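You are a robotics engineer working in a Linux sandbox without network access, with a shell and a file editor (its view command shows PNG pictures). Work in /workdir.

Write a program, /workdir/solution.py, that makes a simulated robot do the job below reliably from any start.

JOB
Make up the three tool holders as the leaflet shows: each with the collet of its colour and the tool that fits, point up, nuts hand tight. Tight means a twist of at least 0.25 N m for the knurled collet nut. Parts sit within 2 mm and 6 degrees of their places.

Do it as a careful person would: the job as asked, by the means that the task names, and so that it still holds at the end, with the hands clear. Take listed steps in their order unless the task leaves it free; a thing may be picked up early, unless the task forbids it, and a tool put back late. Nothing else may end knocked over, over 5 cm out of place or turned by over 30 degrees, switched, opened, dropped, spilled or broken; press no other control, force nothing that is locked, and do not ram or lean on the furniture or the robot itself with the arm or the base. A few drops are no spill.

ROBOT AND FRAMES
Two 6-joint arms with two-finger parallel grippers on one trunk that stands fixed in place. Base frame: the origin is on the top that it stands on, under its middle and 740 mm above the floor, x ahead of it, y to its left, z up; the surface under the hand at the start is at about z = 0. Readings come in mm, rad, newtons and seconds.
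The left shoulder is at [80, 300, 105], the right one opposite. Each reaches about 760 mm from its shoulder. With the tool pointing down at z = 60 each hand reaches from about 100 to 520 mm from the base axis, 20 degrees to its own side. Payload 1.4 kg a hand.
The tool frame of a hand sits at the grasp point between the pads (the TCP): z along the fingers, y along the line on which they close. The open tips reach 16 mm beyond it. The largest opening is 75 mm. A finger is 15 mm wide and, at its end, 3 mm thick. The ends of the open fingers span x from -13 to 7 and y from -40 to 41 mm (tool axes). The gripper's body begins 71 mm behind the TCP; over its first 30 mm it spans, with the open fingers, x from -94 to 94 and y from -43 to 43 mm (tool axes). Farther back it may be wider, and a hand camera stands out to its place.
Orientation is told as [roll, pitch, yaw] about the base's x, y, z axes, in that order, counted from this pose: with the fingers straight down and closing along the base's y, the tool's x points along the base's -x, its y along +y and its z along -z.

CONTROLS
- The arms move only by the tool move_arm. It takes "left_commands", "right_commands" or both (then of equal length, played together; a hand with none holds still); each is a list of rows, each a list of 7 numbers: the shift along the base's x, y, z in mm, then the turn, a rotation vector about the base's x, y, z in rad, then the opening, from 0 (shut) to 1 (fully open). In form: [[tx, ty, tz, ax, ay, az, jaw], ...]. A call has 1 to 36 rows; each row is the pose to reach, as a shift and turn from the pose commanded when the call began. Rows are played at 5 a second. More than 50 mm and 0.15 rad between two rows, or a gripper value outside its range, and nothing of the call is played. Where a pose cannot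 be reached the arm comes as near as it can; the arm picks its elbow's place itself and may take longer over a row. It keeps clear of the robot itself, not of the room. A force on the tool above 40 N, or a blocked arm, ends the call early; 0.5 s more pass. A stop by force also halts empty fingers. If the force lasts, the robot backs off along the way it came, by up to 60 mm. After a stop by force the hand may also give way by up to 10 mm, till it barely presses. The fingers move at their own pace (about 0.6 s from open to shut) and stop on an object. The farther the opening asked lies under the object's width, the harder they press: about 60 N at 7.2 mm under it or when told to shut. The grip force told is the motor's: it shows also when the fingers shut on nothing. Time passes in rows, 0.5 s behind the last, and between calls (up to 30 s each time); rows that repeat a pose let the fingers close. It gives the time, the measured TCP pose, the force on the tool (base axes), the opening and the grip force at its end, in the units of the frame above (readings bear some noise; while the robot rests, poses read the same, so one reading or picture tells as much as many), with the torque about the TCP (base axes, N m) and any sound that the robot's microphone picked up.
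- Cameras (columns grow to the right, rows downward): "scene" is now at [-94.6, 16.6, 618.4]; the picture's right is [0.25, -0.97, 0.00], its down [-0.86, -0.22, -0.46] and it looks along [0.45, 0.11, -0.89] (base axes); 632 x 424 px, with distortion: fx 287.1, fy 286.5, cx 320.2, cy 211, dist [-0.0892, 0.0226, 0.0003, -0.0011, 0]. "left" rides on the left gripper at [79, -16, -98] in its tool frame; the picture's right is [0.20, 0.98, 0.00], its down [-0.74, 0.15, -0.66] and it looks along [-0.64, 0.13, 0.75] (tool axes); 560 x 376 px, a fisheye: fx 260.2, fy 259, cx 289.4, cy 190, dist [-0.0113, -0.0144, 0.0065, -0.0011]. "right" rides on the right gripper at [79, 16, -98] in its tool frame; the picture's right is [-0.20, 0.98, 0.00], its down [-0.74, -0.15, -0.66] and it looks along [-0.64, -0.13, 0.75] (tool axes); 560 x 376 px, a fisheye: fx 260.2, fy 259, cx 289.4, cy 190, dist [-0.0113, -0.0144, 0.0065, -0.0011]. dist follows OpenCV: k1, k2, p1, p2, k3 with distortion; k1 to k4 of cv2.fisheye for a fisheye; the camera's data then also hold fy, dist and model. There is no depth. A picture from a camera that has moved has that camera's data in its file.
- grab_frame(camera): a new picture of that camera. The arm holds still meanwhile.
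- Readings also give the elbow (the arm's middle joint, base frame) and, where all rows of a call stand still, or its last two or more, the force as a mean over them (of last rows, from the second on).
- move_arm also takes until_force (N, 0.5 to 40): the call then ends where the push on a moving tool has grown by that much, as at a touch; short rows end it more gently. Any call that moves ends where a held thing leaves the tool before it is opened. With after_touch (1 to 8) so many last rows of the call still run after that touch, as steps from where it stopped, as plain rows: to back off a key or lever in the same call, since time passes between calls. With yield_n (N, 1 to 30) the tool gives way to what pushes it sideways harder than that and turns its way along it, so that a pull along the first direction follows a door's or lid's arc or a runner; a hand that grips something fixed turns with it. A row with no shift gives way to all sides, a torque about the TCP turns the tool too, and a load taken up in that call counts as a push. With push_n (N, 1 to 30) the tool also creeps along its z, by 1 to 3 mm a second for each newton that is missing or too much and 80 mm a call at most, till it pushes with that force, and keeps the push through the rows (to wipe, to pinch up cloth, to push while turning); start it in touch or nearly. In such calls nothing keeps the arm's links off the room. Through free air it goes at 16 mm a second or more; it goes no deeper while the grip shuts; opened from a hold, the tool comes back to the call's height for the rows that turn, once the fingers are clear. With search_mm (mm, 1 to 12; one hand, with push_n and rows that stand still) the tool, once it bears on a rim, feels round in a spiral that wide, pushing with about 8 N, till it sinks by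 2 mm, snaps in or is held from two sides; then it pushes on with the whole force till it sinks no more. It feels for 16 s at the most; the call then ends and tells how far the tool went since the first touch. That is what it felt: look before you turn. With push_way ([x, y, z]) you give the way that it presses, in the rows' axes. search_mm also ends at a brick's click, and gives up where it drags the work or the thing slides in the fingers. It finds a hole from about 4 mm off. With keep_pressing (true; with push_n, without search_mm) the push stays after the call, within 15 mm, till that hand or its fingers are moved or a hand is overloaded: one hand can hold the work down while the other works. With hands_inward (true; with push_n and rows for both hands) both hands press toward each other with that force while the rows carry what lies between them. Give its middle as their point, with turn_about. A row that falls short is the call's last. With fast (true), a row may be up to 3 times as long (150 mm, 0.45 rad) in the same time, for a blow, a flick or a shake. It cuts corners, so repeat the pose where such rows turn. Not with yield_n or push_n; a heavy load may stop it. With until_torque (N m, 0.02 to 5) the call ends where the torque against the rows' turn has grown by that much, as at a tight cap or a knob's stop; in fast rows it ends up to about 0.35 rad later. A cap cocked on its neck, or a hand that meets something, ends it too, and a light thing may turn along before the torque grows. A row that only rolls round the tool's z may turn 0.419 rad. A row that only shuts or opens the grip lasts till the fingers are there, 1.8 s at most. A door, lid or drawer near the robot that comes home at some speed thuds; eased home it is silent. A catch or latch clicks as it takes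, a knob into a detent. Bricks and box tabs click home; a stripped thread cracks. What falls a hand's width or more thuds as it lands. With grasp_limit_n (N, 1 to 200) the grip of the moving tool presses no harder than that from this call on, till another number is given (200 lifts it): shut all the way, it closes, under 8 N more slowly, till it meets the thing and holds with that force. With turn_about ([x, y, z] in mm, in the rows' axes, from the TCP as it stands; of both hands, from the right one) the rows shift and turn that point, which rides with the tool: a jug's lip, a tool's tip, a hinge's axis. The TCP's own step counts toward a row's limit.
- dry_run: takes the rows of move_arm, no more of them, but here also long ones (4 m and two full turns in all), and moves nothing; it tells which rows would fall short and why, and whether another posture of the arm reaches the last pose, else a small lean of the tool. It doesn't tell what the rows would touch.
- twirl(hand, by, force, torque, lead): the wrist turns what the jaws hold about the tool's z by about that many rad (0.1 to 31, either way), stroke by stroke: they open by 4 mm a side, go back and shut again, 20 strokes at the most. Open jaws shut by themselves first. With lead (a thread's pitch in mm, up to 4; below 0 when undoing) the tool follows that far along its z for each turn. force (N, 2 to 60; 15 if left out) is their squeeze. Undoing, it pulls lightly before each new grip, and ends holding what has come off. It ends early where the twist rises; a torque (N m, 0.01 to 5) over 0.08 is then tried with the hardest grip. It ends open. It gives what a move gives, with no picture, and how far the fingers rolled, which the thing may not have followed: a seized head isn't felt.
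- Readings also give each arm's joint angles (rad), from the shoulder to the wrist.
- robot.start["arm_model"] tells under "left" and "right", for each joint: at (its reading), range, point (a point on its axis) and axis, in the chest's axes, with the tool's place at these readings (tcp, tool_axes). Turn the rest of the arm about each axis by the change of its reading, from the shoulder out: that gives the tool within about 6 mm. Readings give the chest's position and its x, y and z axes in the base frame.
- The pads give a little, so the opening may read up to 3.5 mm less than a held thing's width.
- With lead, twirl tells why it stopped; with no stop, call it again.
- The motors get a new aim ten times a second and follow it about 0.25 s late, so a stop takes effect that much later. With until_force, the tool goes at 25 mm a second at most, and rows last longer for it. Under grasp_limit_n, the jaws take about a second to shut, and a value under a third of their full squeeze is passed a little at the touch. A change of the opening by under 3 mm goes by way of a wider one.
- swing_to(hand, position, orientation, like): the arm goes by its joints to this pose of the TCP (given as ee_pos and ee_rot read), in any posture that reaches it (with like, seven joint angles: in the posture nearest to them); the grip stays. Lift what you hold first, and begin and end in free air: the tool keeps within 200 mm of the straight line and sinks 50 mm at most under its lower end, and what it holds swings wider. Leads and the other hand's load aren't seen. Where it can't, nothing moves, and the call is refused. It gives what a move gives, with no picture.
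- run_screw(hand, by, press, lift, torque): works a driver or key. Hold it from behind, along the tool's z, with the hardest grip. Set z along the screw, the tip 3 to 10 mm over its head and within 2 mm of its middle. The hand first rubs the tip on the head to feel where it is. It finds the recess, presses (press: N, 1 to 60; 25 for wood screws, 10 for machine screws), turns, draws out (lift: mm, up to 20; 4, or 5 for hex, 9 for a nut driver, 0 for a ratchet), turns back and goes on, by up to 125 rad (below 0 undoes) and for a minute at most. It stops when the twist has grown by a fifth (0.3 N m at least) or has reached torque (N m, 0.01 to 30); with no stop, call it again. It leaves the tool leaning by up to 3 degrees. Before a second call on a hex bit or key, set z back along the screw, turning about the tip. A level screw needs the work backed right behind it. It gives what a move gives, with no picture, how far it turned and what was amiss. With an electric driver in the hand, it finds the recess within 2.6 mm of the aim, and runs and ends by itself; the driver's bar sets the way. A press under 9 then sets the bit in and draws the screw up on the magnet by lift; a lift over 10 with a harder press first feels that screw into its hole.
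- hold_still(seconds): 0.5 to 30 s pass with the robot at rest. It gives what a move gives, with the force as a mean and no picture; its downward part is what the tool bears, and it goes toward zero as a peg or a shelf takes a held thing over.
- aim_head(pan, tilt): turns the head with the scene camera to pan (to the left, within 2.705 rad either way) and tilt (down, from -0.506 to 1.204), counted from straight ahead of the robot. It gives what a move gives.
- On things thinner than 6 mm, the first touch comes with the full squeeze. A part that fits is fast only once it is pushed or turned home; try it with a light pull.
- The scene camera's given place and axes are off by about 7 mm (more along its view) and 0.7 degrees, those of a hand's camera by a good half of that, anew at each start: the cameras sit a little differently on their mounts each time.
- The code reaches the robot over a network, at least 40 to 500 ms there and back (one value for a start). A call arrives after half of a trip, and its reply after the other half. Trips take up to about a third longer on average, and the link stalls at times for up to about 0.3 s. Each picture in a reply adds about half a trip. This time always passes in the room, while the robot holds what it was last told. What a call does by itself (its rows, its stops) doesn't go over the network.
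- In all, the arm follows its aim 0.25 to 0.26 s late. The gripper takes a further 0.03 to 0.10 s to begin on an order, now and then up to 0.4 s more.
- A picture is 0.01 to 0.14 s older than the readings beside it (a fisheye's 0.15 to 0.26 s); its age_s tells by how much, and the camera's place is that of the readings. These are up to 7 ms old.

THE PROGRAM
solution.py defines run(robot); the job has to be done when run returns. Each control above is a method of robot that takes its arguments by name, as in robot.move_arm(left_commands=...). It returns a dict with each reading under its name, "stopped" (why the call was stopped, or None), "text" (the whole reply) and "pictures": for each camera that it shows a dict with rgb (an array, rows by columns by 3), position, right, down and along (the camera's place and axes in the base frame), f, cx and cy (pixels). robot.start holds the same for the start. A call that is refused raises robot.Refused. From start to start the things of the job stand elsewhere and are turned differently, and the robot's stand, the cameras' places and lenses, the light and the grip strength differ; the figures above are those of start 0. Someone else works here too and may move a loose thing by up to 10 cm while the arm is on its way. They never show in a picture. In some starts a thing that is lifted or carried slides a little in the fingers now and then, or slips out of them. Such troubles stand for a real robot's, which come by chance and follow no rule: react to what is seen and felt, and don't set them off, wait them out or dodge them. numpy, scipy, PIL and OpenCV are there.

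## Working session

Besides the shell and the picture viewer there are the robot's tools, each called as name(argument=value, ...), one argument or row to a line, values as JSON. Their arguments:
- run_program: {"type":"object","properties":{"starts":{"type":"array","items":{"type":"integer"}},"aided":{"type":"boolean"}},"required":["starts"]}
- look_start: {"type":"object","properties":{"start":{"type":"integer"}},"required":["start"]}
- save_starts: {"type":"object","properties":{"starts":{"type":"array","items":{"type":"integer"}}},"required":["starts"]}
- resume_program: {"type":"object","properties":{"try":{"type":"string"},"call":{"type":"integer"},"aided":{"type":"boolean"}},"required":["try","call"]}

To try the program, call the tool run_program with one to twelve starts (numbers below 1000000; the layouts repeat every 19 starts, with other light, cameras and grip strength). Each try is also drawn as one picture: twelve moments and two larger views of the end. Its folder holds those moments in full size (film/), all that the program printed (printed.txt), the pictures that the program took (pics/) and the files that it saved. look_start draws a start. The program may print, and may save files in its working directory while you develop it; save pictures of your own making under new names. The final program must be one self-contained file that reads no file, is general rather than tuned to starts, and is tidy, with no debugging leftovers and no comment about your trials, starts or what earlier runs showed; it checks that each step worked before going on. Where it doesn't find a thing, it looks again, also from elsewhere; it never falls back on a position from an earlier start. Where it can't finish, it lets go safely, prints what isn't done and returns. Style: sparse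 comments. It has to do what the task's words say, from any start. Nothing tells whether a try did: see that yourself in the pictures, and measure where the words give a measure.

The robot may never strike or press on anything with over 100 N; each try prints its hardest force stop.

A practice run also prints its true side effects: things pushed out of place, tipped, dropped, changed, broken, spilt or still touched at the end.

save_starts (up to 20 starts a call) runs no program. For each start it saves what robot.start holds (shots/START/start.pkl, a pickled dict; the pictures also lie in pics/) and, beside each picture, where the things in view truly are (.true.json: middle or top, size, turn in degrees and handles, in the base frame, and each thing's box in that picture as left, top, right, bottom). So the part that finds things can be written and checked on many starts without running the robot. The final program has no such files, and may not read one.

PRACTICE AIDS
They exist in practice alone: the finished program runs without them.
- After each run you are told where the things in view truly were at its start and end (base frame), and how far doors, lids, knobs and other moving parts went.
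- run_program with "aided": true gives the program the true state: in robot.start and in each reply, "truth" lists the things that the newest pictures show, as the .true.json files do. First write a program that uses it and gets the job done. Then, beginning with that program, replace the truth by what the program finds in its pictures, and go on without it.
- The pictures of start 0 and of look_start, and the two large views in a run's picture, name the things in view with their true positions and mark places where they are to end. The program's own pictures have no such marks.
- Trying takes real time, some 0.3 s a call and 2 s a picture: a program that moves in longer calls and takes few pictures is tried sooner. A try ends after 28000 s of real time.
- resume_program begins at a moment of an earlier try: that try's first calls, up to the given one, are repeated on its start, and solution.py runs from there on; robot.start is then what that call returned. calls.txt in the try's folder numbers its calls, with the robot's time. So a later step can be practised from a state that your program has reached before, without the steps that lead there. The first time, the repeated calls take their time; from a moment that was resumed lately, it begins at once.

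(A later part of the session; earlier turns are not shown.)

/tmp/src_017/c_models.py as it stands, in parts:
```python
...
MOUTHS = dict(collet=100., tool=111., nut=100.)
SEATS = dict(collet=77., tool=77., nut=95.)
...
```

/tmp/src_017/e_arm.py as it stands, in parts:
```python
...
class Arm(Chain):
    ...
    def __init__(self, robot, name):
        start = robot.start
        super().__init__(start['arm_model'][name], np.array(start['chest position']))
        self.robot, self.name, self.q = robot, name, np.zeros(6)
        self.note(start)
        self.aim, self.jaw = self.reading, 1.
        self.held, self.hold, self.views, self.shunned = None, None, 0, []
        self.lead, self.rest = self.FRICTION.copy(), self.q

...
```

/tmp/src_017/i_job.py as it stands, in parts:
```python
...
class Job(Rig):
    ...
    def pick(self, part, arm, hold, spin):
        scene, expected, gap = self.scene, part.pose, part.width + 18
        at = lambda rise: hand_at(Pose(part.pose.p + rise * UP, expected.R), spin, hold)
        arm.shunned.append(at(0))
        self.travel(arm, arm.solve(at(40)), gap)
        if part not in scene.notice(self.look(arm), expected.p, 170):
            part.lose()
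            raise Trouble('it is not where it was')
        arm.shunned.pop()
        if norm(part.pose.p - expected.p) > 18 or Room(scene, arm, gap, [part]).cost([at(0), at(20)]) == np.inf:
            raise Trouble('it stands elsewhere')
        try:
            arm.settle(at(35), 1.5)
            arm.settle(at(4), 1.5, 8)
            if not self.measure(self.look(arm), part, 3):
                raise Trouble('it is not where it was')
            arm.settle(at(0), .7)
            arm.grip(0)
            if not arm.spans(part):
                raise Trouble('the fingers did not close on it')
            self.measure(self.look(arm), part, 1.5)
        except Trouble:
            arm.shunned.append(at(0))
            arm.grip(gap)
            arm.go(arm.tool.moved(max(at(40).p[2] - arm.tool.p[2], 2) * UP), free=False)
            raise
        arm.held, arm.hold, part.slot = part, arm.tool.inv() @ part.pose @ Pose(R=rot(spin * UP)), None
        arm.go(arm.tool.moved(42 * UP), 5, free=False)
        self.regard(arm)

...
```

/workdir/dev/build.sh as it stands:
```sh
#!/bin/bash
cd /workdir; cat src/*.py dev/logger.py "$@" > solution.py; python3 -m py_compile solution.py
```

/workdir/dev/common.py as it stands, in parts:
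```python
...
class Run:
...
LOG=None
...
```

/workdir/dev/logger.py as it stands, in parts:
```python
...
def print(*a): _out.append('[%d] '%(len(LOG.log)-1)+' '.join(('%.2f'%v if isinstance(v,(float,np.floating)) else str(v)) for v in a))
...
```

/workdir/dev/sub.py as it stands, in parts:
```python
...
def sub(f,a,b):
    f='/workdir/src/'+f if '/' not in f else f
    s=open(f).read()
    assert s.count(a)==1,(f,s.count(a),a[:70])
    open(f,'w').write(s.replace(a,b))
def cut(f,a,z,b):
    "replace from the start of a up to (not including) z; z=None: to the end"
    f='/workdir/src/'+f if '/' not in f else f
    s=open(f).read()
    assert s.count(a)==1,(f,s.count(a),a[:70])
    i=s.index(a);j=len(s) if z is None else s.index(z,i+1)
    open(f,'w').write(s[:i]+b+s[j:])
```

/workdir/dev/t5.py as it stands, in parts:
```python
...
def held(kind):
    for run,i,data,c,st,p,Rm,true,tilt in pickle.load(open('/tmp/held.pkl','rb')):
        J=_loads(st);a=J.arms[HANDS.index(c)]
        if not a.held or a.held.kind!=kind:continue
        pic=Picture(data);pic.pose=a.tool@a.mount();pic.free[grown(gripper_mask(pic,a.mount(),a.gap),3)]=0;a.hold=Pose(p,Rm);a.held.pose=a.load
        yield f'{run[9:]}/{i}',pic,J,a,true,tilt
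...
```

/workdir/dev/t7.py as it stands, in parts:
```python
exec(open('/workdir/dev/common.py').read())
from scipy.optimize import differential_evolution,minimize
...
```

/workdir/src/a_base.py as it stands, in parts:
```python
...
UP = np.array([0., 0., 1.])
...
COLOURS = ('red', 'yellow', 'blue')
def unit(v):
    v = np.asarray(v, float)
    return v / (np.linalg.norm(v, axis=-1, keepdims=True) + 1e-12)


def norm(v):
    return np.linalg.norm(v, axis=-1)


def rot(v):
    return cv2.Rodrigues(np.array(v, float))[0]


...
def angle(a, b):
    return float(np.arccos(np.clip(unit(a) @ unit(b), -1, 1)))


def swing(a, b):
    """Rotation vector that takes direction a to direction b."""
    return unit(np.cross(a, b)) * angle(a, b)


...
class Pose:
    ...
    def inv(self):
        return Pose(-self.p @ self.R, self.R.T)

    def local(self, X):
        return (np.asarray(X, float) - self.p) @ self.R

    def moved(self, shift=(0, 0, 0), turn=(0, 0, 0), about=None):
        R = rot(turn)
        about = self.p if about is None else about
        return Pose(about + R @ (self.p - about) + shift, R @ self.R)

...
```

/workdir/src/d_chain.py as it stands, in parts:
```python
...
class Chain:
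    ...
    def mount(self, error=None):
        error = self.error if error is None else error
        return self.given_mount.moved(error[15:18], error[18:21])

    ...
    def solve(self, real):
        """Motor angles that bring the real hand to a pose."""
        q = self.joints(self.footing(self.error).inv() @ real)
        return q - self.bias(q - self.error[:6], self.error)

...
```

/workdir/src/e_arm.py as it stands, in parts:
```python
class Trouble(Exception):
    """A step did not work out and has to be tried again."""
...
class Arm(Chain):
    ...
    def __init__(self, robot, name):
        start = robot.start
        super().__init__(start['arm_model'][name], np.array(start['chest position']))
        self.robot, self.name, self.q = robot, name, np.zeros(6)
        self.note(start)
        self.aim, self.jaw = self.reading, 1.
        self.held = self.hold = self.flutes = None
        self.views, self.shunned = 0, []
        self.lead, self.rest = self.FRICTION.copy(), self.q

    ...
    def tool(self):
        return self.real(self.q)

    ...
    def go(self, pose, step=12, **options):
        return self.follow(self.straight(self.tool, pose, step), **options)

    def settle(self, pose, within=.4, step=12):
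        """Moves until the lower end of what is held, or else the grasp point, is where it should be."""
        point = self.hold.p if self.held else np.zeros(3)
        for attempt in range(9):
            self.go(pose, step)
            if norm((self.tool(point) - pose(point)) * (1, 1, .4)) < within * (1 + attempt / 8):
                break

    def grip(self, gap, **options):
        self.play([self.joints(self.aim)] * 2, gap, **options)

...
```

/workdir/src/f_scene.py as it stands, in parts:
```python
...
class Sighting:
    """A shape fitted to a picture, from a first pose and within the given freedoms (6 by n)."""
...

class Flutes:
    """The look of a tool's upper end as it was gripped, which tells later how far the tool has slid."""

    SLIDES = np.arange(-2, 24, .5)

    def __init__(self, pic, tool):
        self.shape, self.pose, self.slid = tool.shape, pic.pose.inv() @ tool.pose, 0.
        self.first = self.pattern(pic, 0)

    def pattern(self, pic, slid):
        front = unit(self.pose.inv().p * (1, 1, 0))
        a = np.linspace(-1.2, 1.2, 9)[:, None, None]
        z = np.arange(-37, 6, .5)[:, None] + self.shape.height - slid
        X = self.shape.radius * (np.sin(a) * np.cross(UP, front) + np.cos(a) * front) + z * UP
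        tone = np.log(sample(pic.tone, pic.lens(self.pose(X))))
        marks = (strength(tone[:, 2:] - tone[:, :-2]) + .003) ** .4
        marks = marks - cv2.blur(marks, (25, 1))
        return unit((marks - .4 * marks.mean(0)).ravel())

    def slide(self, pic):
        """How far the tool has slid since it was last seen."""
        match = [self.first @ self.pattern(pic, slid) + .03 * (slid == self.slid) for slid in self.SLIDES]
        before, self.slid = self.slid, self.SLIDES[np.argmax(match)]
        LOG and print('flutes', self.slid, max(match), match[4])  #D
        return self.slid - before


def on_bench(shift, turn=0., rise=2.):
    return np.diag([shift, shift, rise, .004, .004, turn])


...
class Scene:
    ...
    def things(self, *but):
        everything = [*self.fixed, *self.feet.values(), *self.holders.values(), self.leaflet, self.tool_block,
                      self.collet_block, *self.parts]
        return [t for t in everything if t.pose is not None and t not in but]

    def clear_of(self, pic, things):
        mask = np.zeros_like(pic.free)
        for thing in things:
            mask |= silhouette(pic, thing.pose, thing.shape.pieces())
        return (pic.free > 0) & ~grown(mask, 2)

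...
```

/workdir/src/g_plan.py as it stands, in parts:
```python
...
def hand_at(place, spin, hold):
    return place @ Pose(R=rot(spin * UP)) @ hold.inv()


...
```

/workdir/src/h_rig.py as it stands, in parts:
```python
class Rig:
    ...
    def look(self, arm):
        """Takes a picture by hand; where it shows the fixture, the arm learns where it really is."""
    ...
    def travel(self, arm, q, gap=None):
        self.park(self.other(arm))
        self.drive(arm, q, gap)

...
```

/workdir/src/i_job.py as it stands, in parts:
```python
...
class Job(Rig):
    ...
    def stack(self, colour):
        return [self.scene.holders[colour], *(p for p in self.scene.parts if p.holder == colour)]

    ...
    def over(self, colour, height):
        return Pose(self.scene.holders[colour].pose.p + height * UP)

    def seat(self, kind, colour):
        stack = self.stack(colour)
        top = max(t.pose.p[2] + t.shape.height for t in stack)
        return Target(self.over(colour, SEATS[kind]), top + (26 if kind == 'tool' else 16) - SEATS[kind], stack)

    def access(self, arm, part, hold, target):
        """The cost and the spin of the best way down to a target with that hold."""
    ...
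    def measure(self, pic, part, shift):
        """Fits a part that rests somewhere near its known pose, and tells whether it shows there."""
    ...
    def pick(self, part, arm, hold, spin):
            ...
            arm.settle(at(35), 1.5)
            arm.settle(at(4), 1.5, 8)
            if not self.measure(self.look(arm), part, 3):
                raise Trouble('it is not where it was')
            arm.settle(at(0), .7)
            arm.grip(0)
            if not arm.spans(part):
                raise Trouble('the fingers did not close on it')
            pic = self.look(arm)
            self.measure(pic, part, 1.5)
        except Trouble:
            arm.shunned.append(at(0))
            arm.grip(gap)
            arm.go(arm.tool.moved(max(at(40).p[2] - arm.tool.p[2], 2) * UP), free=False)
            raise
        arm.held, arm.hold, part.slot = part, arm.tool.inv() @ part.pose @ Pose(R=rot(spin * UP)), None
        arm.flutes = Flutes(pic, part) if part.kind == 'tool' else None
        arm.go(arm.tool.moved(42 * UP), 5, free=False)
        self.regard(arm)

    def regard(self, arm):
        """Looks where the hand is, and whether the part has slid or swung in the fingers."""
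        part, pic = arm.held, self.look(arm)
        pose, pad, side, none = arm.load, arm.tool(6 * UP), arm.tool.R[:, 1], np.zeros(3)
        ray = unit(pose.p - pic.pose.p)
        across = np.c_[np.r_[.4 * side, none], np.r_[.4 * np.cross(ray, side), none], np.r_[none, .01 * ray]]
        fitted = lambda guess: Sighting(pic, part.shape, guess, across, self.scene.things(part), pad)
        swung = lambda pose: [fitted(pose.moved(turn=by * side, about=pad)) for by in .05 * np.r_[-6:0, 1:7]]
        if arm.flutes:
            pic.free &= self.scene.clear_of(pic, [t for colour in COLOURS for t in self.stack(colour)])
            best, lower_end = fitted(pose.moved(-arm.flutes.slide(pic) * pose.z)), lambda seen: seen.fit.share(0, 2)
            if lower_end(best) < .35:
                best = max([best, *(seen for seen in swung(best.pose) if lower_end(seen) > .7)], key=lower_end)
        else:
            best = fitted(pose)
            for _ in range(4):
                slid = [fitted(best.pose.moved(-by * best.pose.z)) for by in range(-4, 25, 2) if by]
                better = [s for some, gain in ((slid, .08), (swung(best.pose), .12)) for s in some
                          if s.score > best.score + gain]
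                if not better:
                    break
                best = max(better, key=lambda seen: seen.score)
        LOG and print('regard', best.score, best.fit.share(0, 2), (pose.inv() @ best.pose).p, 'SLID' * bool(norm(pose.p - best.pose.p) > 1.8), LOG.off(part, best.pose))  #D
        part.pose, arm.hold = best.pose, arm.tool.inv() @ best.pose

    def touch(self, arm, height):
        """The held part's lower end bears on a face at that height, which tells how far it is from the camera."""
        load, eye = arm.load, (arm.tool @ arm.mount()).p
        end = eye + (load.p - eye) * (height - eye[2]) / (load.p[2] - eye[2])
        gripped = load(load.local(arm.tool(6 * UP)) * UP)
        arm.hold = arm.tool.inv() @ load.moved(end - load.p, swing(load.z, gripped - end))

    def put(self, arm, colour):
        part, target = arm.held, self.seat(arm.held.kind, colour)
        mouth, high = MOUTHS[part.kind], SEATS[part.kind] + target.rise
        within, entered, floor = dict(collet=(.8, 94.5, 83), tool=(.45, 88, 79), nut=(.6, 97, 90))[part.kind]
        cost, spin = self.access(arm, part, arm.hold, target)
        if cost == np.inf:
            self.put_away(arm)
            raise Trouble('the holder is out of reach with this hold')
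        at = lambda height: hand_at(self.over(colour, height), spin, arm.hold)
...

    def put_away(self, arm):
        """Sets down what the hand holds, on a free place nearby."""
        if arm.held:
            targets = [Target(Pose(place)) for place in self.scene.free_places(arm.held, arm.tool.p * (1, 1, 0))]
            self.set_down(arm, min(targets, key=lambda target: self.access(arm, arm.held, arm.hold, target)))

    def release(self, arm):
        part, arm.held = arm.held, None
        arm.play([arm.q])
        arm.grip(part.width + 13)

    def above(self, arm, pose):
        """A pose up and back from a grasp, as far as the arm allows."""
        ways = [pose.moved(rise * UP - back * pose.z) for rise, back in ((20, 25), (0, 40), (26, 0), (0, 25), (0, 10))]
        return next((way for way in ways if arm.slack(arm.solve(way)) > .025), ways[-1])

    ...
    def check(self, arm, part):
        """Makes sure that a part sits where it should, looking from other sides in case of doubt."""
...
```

View /workdir/v/m.png

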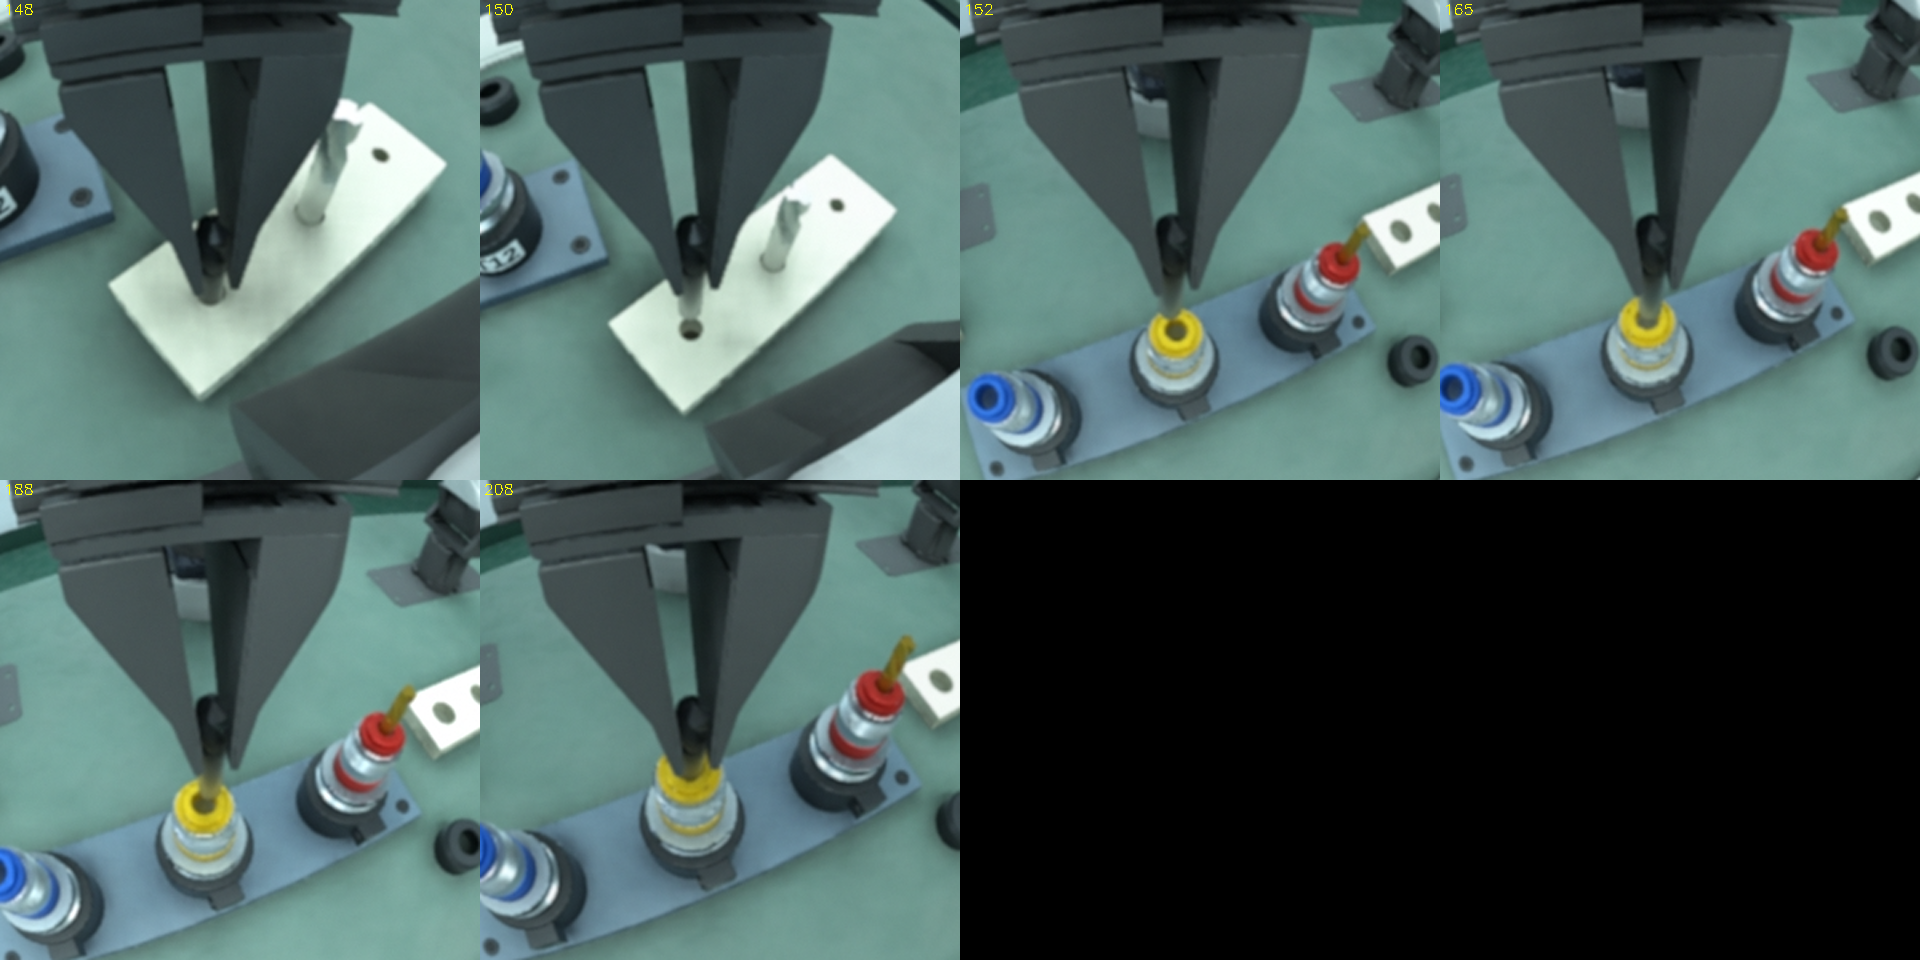

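```bash
cd /workdir; for f in runs/019*/log.txt; do tail -n1 $f; done; cat > /tmp/e.py <<'E'
import sys;sys.path.insert(0,'/workdir/dev')
from sub import *
cut('f_scene.py','class Flutes:','def on_bench(','')
sub('e_arm.py','''        self.held = self.hold = self.flutes = None
        self.views, self.shunned = 0, []
''','''        self.held, self.hold, self.views, self.shunned = None, None, 0, []
''')
sub('i_job.py','''            pic = self.look(arm)
            self.measure(pic, part, 1.5)
''','''            self.measure(self.look(arm), part, 1.5)
''')
sub('i_job.py','''        arm.flutes = Flutes(pic, part) if part.kind == 'tool' else None
        arm.go(arm.tool.moved(42 * UP), 5, free=False)
''','''        arm.go(arm.tool.moved(44 * UP), 5, free=False)
''')
cut('i_job.py','''    def regard(self''','''    def put_away(''','''    def regard(self, arm):
        """Looks where the hand is and how the part sits in it. A tool's slide shows too faintly; it is felt."""
        part, pic = arm.held, self.look(arm)
        pose, pad, side, none = arm.load, arm.tool(6 * UP), arm.tool.R[:, 1], np.zeros(3)
        ray = unit(pose.p - pic.pose.p)
        across = np.c_[np.r_[.4 * side, none], np.r_[.4 * np.cross(ray, side), none], np.r_[none, .01 * ray]]
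        fitted = lambda guess: Sighting(pic, part.shape, guess, across, self.scene.things(part), pad)
        if part.kind == 'tool':
            pic.free &= self.scene.clear_of(pic, [t for colour in COLOURS for t in self.stack(colour)])
        best = fitted(pose)
        while part.kind != 'tool':
            slid = max((fitted(best.pose.moved(-by * pose.z)) for by in range(-4, 21, 2)), key=lambda seen: seen.score)
            if slid.score < best.score + .08:
                break
            best = slid
        LOG and print('regard', best.score, (pose.inv() @ best.pose).p, 'SLID' * bool(norm(pose.p - best.pose.p) > 1.8), LOG.off(part, best.pose))  #D
        part.pose, arm.hold = best.pose, arm.tool.inv() @ best.pose

    def touch(self, arm, height):
        """The held part bears on a face at that height: it has slid, or its distance from the camera was misjudged."""
        load, eye = arm.load, (arm.tool @ arm.mount()).p
        end = eye + (load.p - eye) * (height - eye[2]) / (load.p[2] - eye[2])
        if load.p[2] > height + 2:
            end = load((height - load.p[2]) * UP)
        gripped = load(load.local(arm.tool(6 * UP)) * UP)
        LOG and print('touch', end - load.p, 'SLID' * bool(load.p[2] > height + 2))  #D
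        arm.hold = arm.tool.inv() @ load.moved(end - load.p, swing(load.z, gripped - end))

    def put(self, arm, colour):
        """Lowers the held part into its seat; where it catches on the rim, tries again a little to the side."""
        part, target = arm.held, self.seat(arm.held.kind, colour)
        mouth, high = MOUTHS[part.kind], SEATS[part.kind] + target.rise
        within, entered, floor = dict(collet=(.8, 94.5, 83), tool=(.45, 101, 79), nut=(.6, 97, 90))[part.kind]
        cost, spin = self.access(arm, part, arm.hold, target)
        if cost == np.inf:
            self.put_away(arm)
            raise Trouble('the holder is out of reach with this hold')
        at = lambda height: hand_at(self.over(colour, height), spin, arm.hold)
        self.travel(arm, arm.solve(at(high)))
        self.regard(arm)
        arm.settle(at(high), 1.5)
        hover = mouth + (16 if part.kind == 'tool' else 3)
        try:
            for nudge in self.NUDGES:
                aim = lambda height: at(height).moved(rot(spin * UP) @ nudge)
                astray = lambda: norm((arm.load.p - (aim(0) @ arm.hold).p)[:2])
                for _ in range(3):
                    arm.settle(aim(hover), within, 6)
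                    self.regard(arm)
                    if astray() < 1.6 * within:
                        break
                LOG and print('hover', nudge, arm.load.p - self.over(colour, 0).p, arm.force)  #D
                for height in np.linspace(min(hover, mouth + 13) - 3, floor, round((hover - floor) / 12) + 1)[1:]:
                    arm.go(aim(height), 2.5, free=False)
                    LOG and print('  sank', arm.load.p - self.over(colour, 0).p, arm.force)  #D
                    if arm.load.p[2] > height + 5.5:
                        break
                if arm.load.p[2] < entered and astray() < 7:
                    break
                if part.kind == 'tool' and arm.load.p[2] > mouth - 6:
                    self.touch(arm, mouth - .3)
                hover = mouth + 3
                arm.go(arm.tool.moved(UP * max(hover + 1 - arm.load.p[2], 2)), 4, free=False)
            else:
                raise Trouble('it does not go in')
        except Trouble:
            if arm.held:
                arm.go(arm.tool.moved(UP * max(high - arm.load.p[2], 2)), 6, free=False)
            raise
        self.release(arm)
        part.pose, part.holder = target.pose, colour
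        arm.go(self.above(arm, arm.tool), 8, free=False)
        self.check(arm, part)

''')
sub('i_job.py','np.linspace(min(hover, mouth + 13) - 3, floor, round((hover - floor) / 12) + 1)[1:]','np.linspace(hover - 3, floor, round((hover - floor) / 12) + 1)[1:]')
E
python3 /tmp/e.py; dev/build.sh; grep -h -A3 "hover" runs/017_start{19,3,7}/log.txt | grep -E "hover|sank" | cut -c1-70 | head -70
```

```text
[574] wall 1833.06 cpu 79.77 {'aim_head': (1, 2), 'move_arm': (473, 1577), 'grab_frame': (100, 176)}
[812] wall 2351.63 cpu 147.27 {'aim_head': (1, 2), 'move_arm': (637, 1870), 'grab_frame': (174, 334)}
[41] hover (0, 0, 0) [  0.01   0.4  102.92] [ 1.3 -1.7 -0.3]
[42]   sank [-1.11 -0.9  86.99] [-0.1 -0.6  1.4]
[43]   sank [-0.92 -0.16 83.6 ] [ 1.6 -2.4  4.9]
[69] hover (0, 0, 0) [ -0.18   0.12 103.86] [-0.9  0.8  1.5]
[70]   sank [ 1.23 -0.83 89.59] [-0.1  0.5 -0.1]
[71]   sank [ 1.35 -1.08 83.97] [ 1.2 -1.3  5. ]
[102] hover (0, 0, 0) [ -0.39  -0.47 103.85] [ 1.8 -2.9 -0.1]
[103]   sank [ 0.25  0.45 89.11] [ 0.7 -2.2  0.4]
[104]   sank [-0.14 -0.18 82.82] [ 2.3 -2.6  2.3]
[149] hover (0, 0, 0) [  0.2   -0.84 113.98] [-0.3  1.1  0.3]
[150]   sank [  0.82   1.11 104.99] [1.5 2.7 0. ]
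[151]   sank [ 0.75  1.1  93.09] [1.7 3.4 1. ]
[152]   sank [ 1.1   1.57 83.36] [0.9 2.8 1. ]
[186] hover (0, 0, 0) [ -0.59   0.18 113.19] [-1.4  0.4 -1.2]
[187]   sank [ -0.88   0.85 101.58] [ 1.3 -0.9  0.3]
[188]   sank [-1.41 -0.45 90.45] [ 1.2 -0.6  0.5]
[189]   sank [-0.79  0.22 81.88] [ 0.3 -0.3  1.2]
[222] hover (0, 0, 0) [ -0.48  -0.32 113.46] [-2.2 -2.5 -3.2]
[223]   sank [  0.01  -0.71 102.64] [2.  2.5 0.6]
[224]   sank [-0.39 -0.06 90.16] [ 1.4  1.6 -0.1]
[225]   sank [-0.53 -0.08 79.67] [2.6 3.7 1.8]
[255] hover (0, 0, 0) [ -0.19   0.38 103.34] [ 0.9 -0.1 -2.3]
[256]   sank [-0.25 -0.16 94.43] [ 1.1 -0.2  5.9]
[353] hover (0, 0, 0) [ -0.21   0.32 102.62] [-1.2  1.  -1.8]
[354]   sank [-0.65  0.72 94.64] [ 0.1 -0.9  7.3]
[465] hover (0, 0, 0) [ -0.15   0.03 105.07] [ 0.8  0.4 -0.5]
[466]   sank [-0.66 -0.09 94.88] [0.7 1.2 4.3]
[47] hover (0, 0, 0) [  0.8    0.29 102.37] [-1.2  1.7 -1.7]
[48]   sank [ 0.76 -1.14 94.3 ] [ 1.9 -3.3  0.1]
[49]   sank [ 0.06 -0.9  85.13] [ 0.6 -1.8  1.7]
[76] hover (0, 0, 0) [  0.02  -0.93 104.33] [-1.1  1.4 -0.6]
[77]   sank [-0.89  0.43 90.39] [ 0.3 -0.4  0.5]
[78]   sank [ 0.65  0.13 81.81] [0.3 0.1 3.3]
[102] hover (0, 0, 0) [ -0.24  -0.18 103.13] [1.3 1.5 0.4]
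[103]   sank [-1.63 -0.79 88.93] [1.7 1.3 0.1]
[104]   sank [-1.26 -0.54 83.44] [1.7 1.3 6.7]
[132] hover (0, 0, 0) [ -0.3    0.63 112.18] [-0.7  0.2 -0.6]
[133]   sank [ -0.5   -0.47 100.54] [1.5 2.4 1.4]
[134]   sank [-0.4  -0.65 87.33] [-0.2 -0.3  0.9]
[135]   sank [-0.25 -0.56 79.24] [0.9 1.8 0.7]
[157] hover (0, 0, 0) [  0.39   0.1  112.91] [ 1.1 -0.5  1. ]
[158]   sank [ -0.89  -0.31 101.15] [1.3 0.6 0.8]
[159]   sank [-0.7  -1.05 90.37] [1.2 1.9 1.4]
[160]   sank [-0.26 -0.92 80.87] [0.5 1.9 0.5]
[188] hover (0, 0, 0) [  0.31  -0.63 113.36] [-0.6  0.7  0. ]
[189]   sank [ -0.58   0.06 100.34] [1.4 0.8 1.3]
[190]   sank [-0.23  0.09 92.36] [1.3 1.1 0.6]
[191]   sank [-0.44 -0.19 79.38] [1.2 0.3 0. ]
[220] hover (0, 0, 0) [  0.6   -0.04 104.  ] [ 1.  -2.1 -0.2]
[221]   sank [-0.79  0.62 94.98] [ 0.6 -1.6  4.7]
[331] hover (0, 0, 0) [ -0.43  -0.44 104.98] [ 0.2  0.1 -1.4]
[332]   sank [-0.44  1.36 95.35] [ 2.9 -2.7  3. ]
[433] hover (0, 0, 0) [  0.26  -0.05 101.44] [ 0.  -1.3 -1.5]
[434]   sank [-0.52 -0.06 95.53] [ 0.5 -1.   5.1]
[41] hover (0, 0, 0) [  0.41   0.69 102.04] [0.7 2.2 0.7]
[42]   sank [-0.58  0.12 93.3 ] [2.  2.2 0.4]
[43]   sank [-1.03 -0.13 84.97] [1.3 1.3 7.3]
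[63] hover (0, 0, 0) [ -0.1    0.41 102.83] [2.2 0.2 0.6]
[64]   sank [-0.1   0.41 90.44] [1.1 0.6 0.5]
[65]   sank [-0.66 -0.11 85.55] [0.3 0.7 5.5]
[90] hover (0, 0, 0) [  0.29   0.51 102.64] [-1.5 -1.4 -2.4]
[91]   sank [ 0.2   0.35 89.47] [ 1.4  0.9 -0.3]
[92]   sank [ 0.61  0.31 84.21] [0.4 0.  5.5]
[127] hover (0, 0, 0) [  0.49   0.33 113.47] [-1.  -1.1 -2.2]
[128]   sank [ -0.18  -0.3  101.86] [2.  2.6 0.8]
[129]   sank [ 0.7  -0.52 91.27] [0.9 1.7 0.5]
[130]   sank [-0.03  0.08 82.65] [1.6 0.4 1.4]
[166] hover (0, 0, 0) [ -0.15   0.51 113.14] [-1.2 -0.9 -1.8]
[167]   sank [ -1.04  -0.73 100.3 ] [1.5 1.6 1.6]
[168]   sank [-1.08 -1.13 89.15] [0.9 1.5 1.1]
```

```bash
cd /workdir; cat > /tmp/e.py <<'E'
import sys;sys.path.insert(0,'/workdir/dev')
from sub import *
cut('i_job.py','''                for height in np.linspace(hover - 3''','''                if arm.load.p[2] < entered''','''                arm.lower(aim, hover, floor)
''')
sub('e_arm.py','''    def grip(self''','''    def lower(self, aim, start, floor):
        """Lowers what is held through the poses `aim(height)` until it stops following."""
        for height in np.linspace(start, floor, round((start - floor) / 8) + 1)[1:]:
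            before = self.load.p[2]
            self.go(aim(height), 2.7, free=False)
            LOG and print('  sank', self.load.p - (aim(0) @ self.hold).p, self.force)  #D
            if self.load.p[2] > max(height + 5.5, before - 3.5):
                break

    def grip(self''')
E
python3 /tmp/e.py; dev/build.sh; cat > dev/smoke.py <<'E'
# replays the vision steps of a logged try through the current code, to catch crashes
exec(open('/workdir/dev/common.py').read())
R=Run('019_start28')
for i in (150,152,35,37,300,302,304,290,292,294,296,298):
    if R.L[i][0]!='grab_frame' or R.L[i][1]['camera']=='scene':continue
    pic,J,a=R.pic(i)
    if a.held:
        J.look=lambda arm:pic;h=a.hold.p;J.regard(a);print(i,a.held.name,a.hold.p-h)
        if a.held.kind=='tool':
            for d in (1,8):h=a.hold;J.touch(a,a.load.p[2]-d);print((h.inv()@a.hold).p,angle(h.z,a.hold.z))
E
python3 dev/smoke.py; grep -n "regard" runs/019_start28/log.txt | awk -F'[][]' '{printf $2" "}'
```

```text
34 36 40 44 61 63 72 76 94 96 99 118 120 131 150 152 157 165 169 172 181 188 198 208 229 231 239 246 252 273 275 281 284 388 390 395 398 489 491 498 Traceback (most recent call last):
  File "/workdir/dev/smoke.py", line 6, in <module>
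    pic,J,a=R.pic(i)
            ~~~~~^^^
  File "<string>", line 28, in pic
  File "<string>", line 25, in job
  File "<string>", line 13, in _loads
  File "<string>", line 12, in persistent_load
KeyError: 'Flutes'
```

```bash
cd /workdir; sed -i "s/^R=Run('019_start28')/class Flutes:pass\nR=Run('019_start28')/; s/^for i in (150.*/for i in (34,36,150,152,273,275):/" dev/smoke.py; python3 dev/smoke.py
```

```text
34 collet for the red holder [ 0.    0.01 -0.  ]
36 collet for the red holder [ 0.   -0.03  0.  ]
150 tool for the yellow holder [0.01 0.07 0.01]
[ 0.34 -0.07 -1.  ] 0.006133810504364692
[ 0.  0. -8.] 2.000699400955794e-06
152 tool for the yellow holder [-0.05  0.19 -0.02]
[ 0.32 -0.07 -1.  ] 0.004886912611504721
[ 0.  0. -8.] 2.0000888986069337e-06
273 nut [-0.   -0.01 -0.  ]
275 nut [-0.  0. -0.]
```

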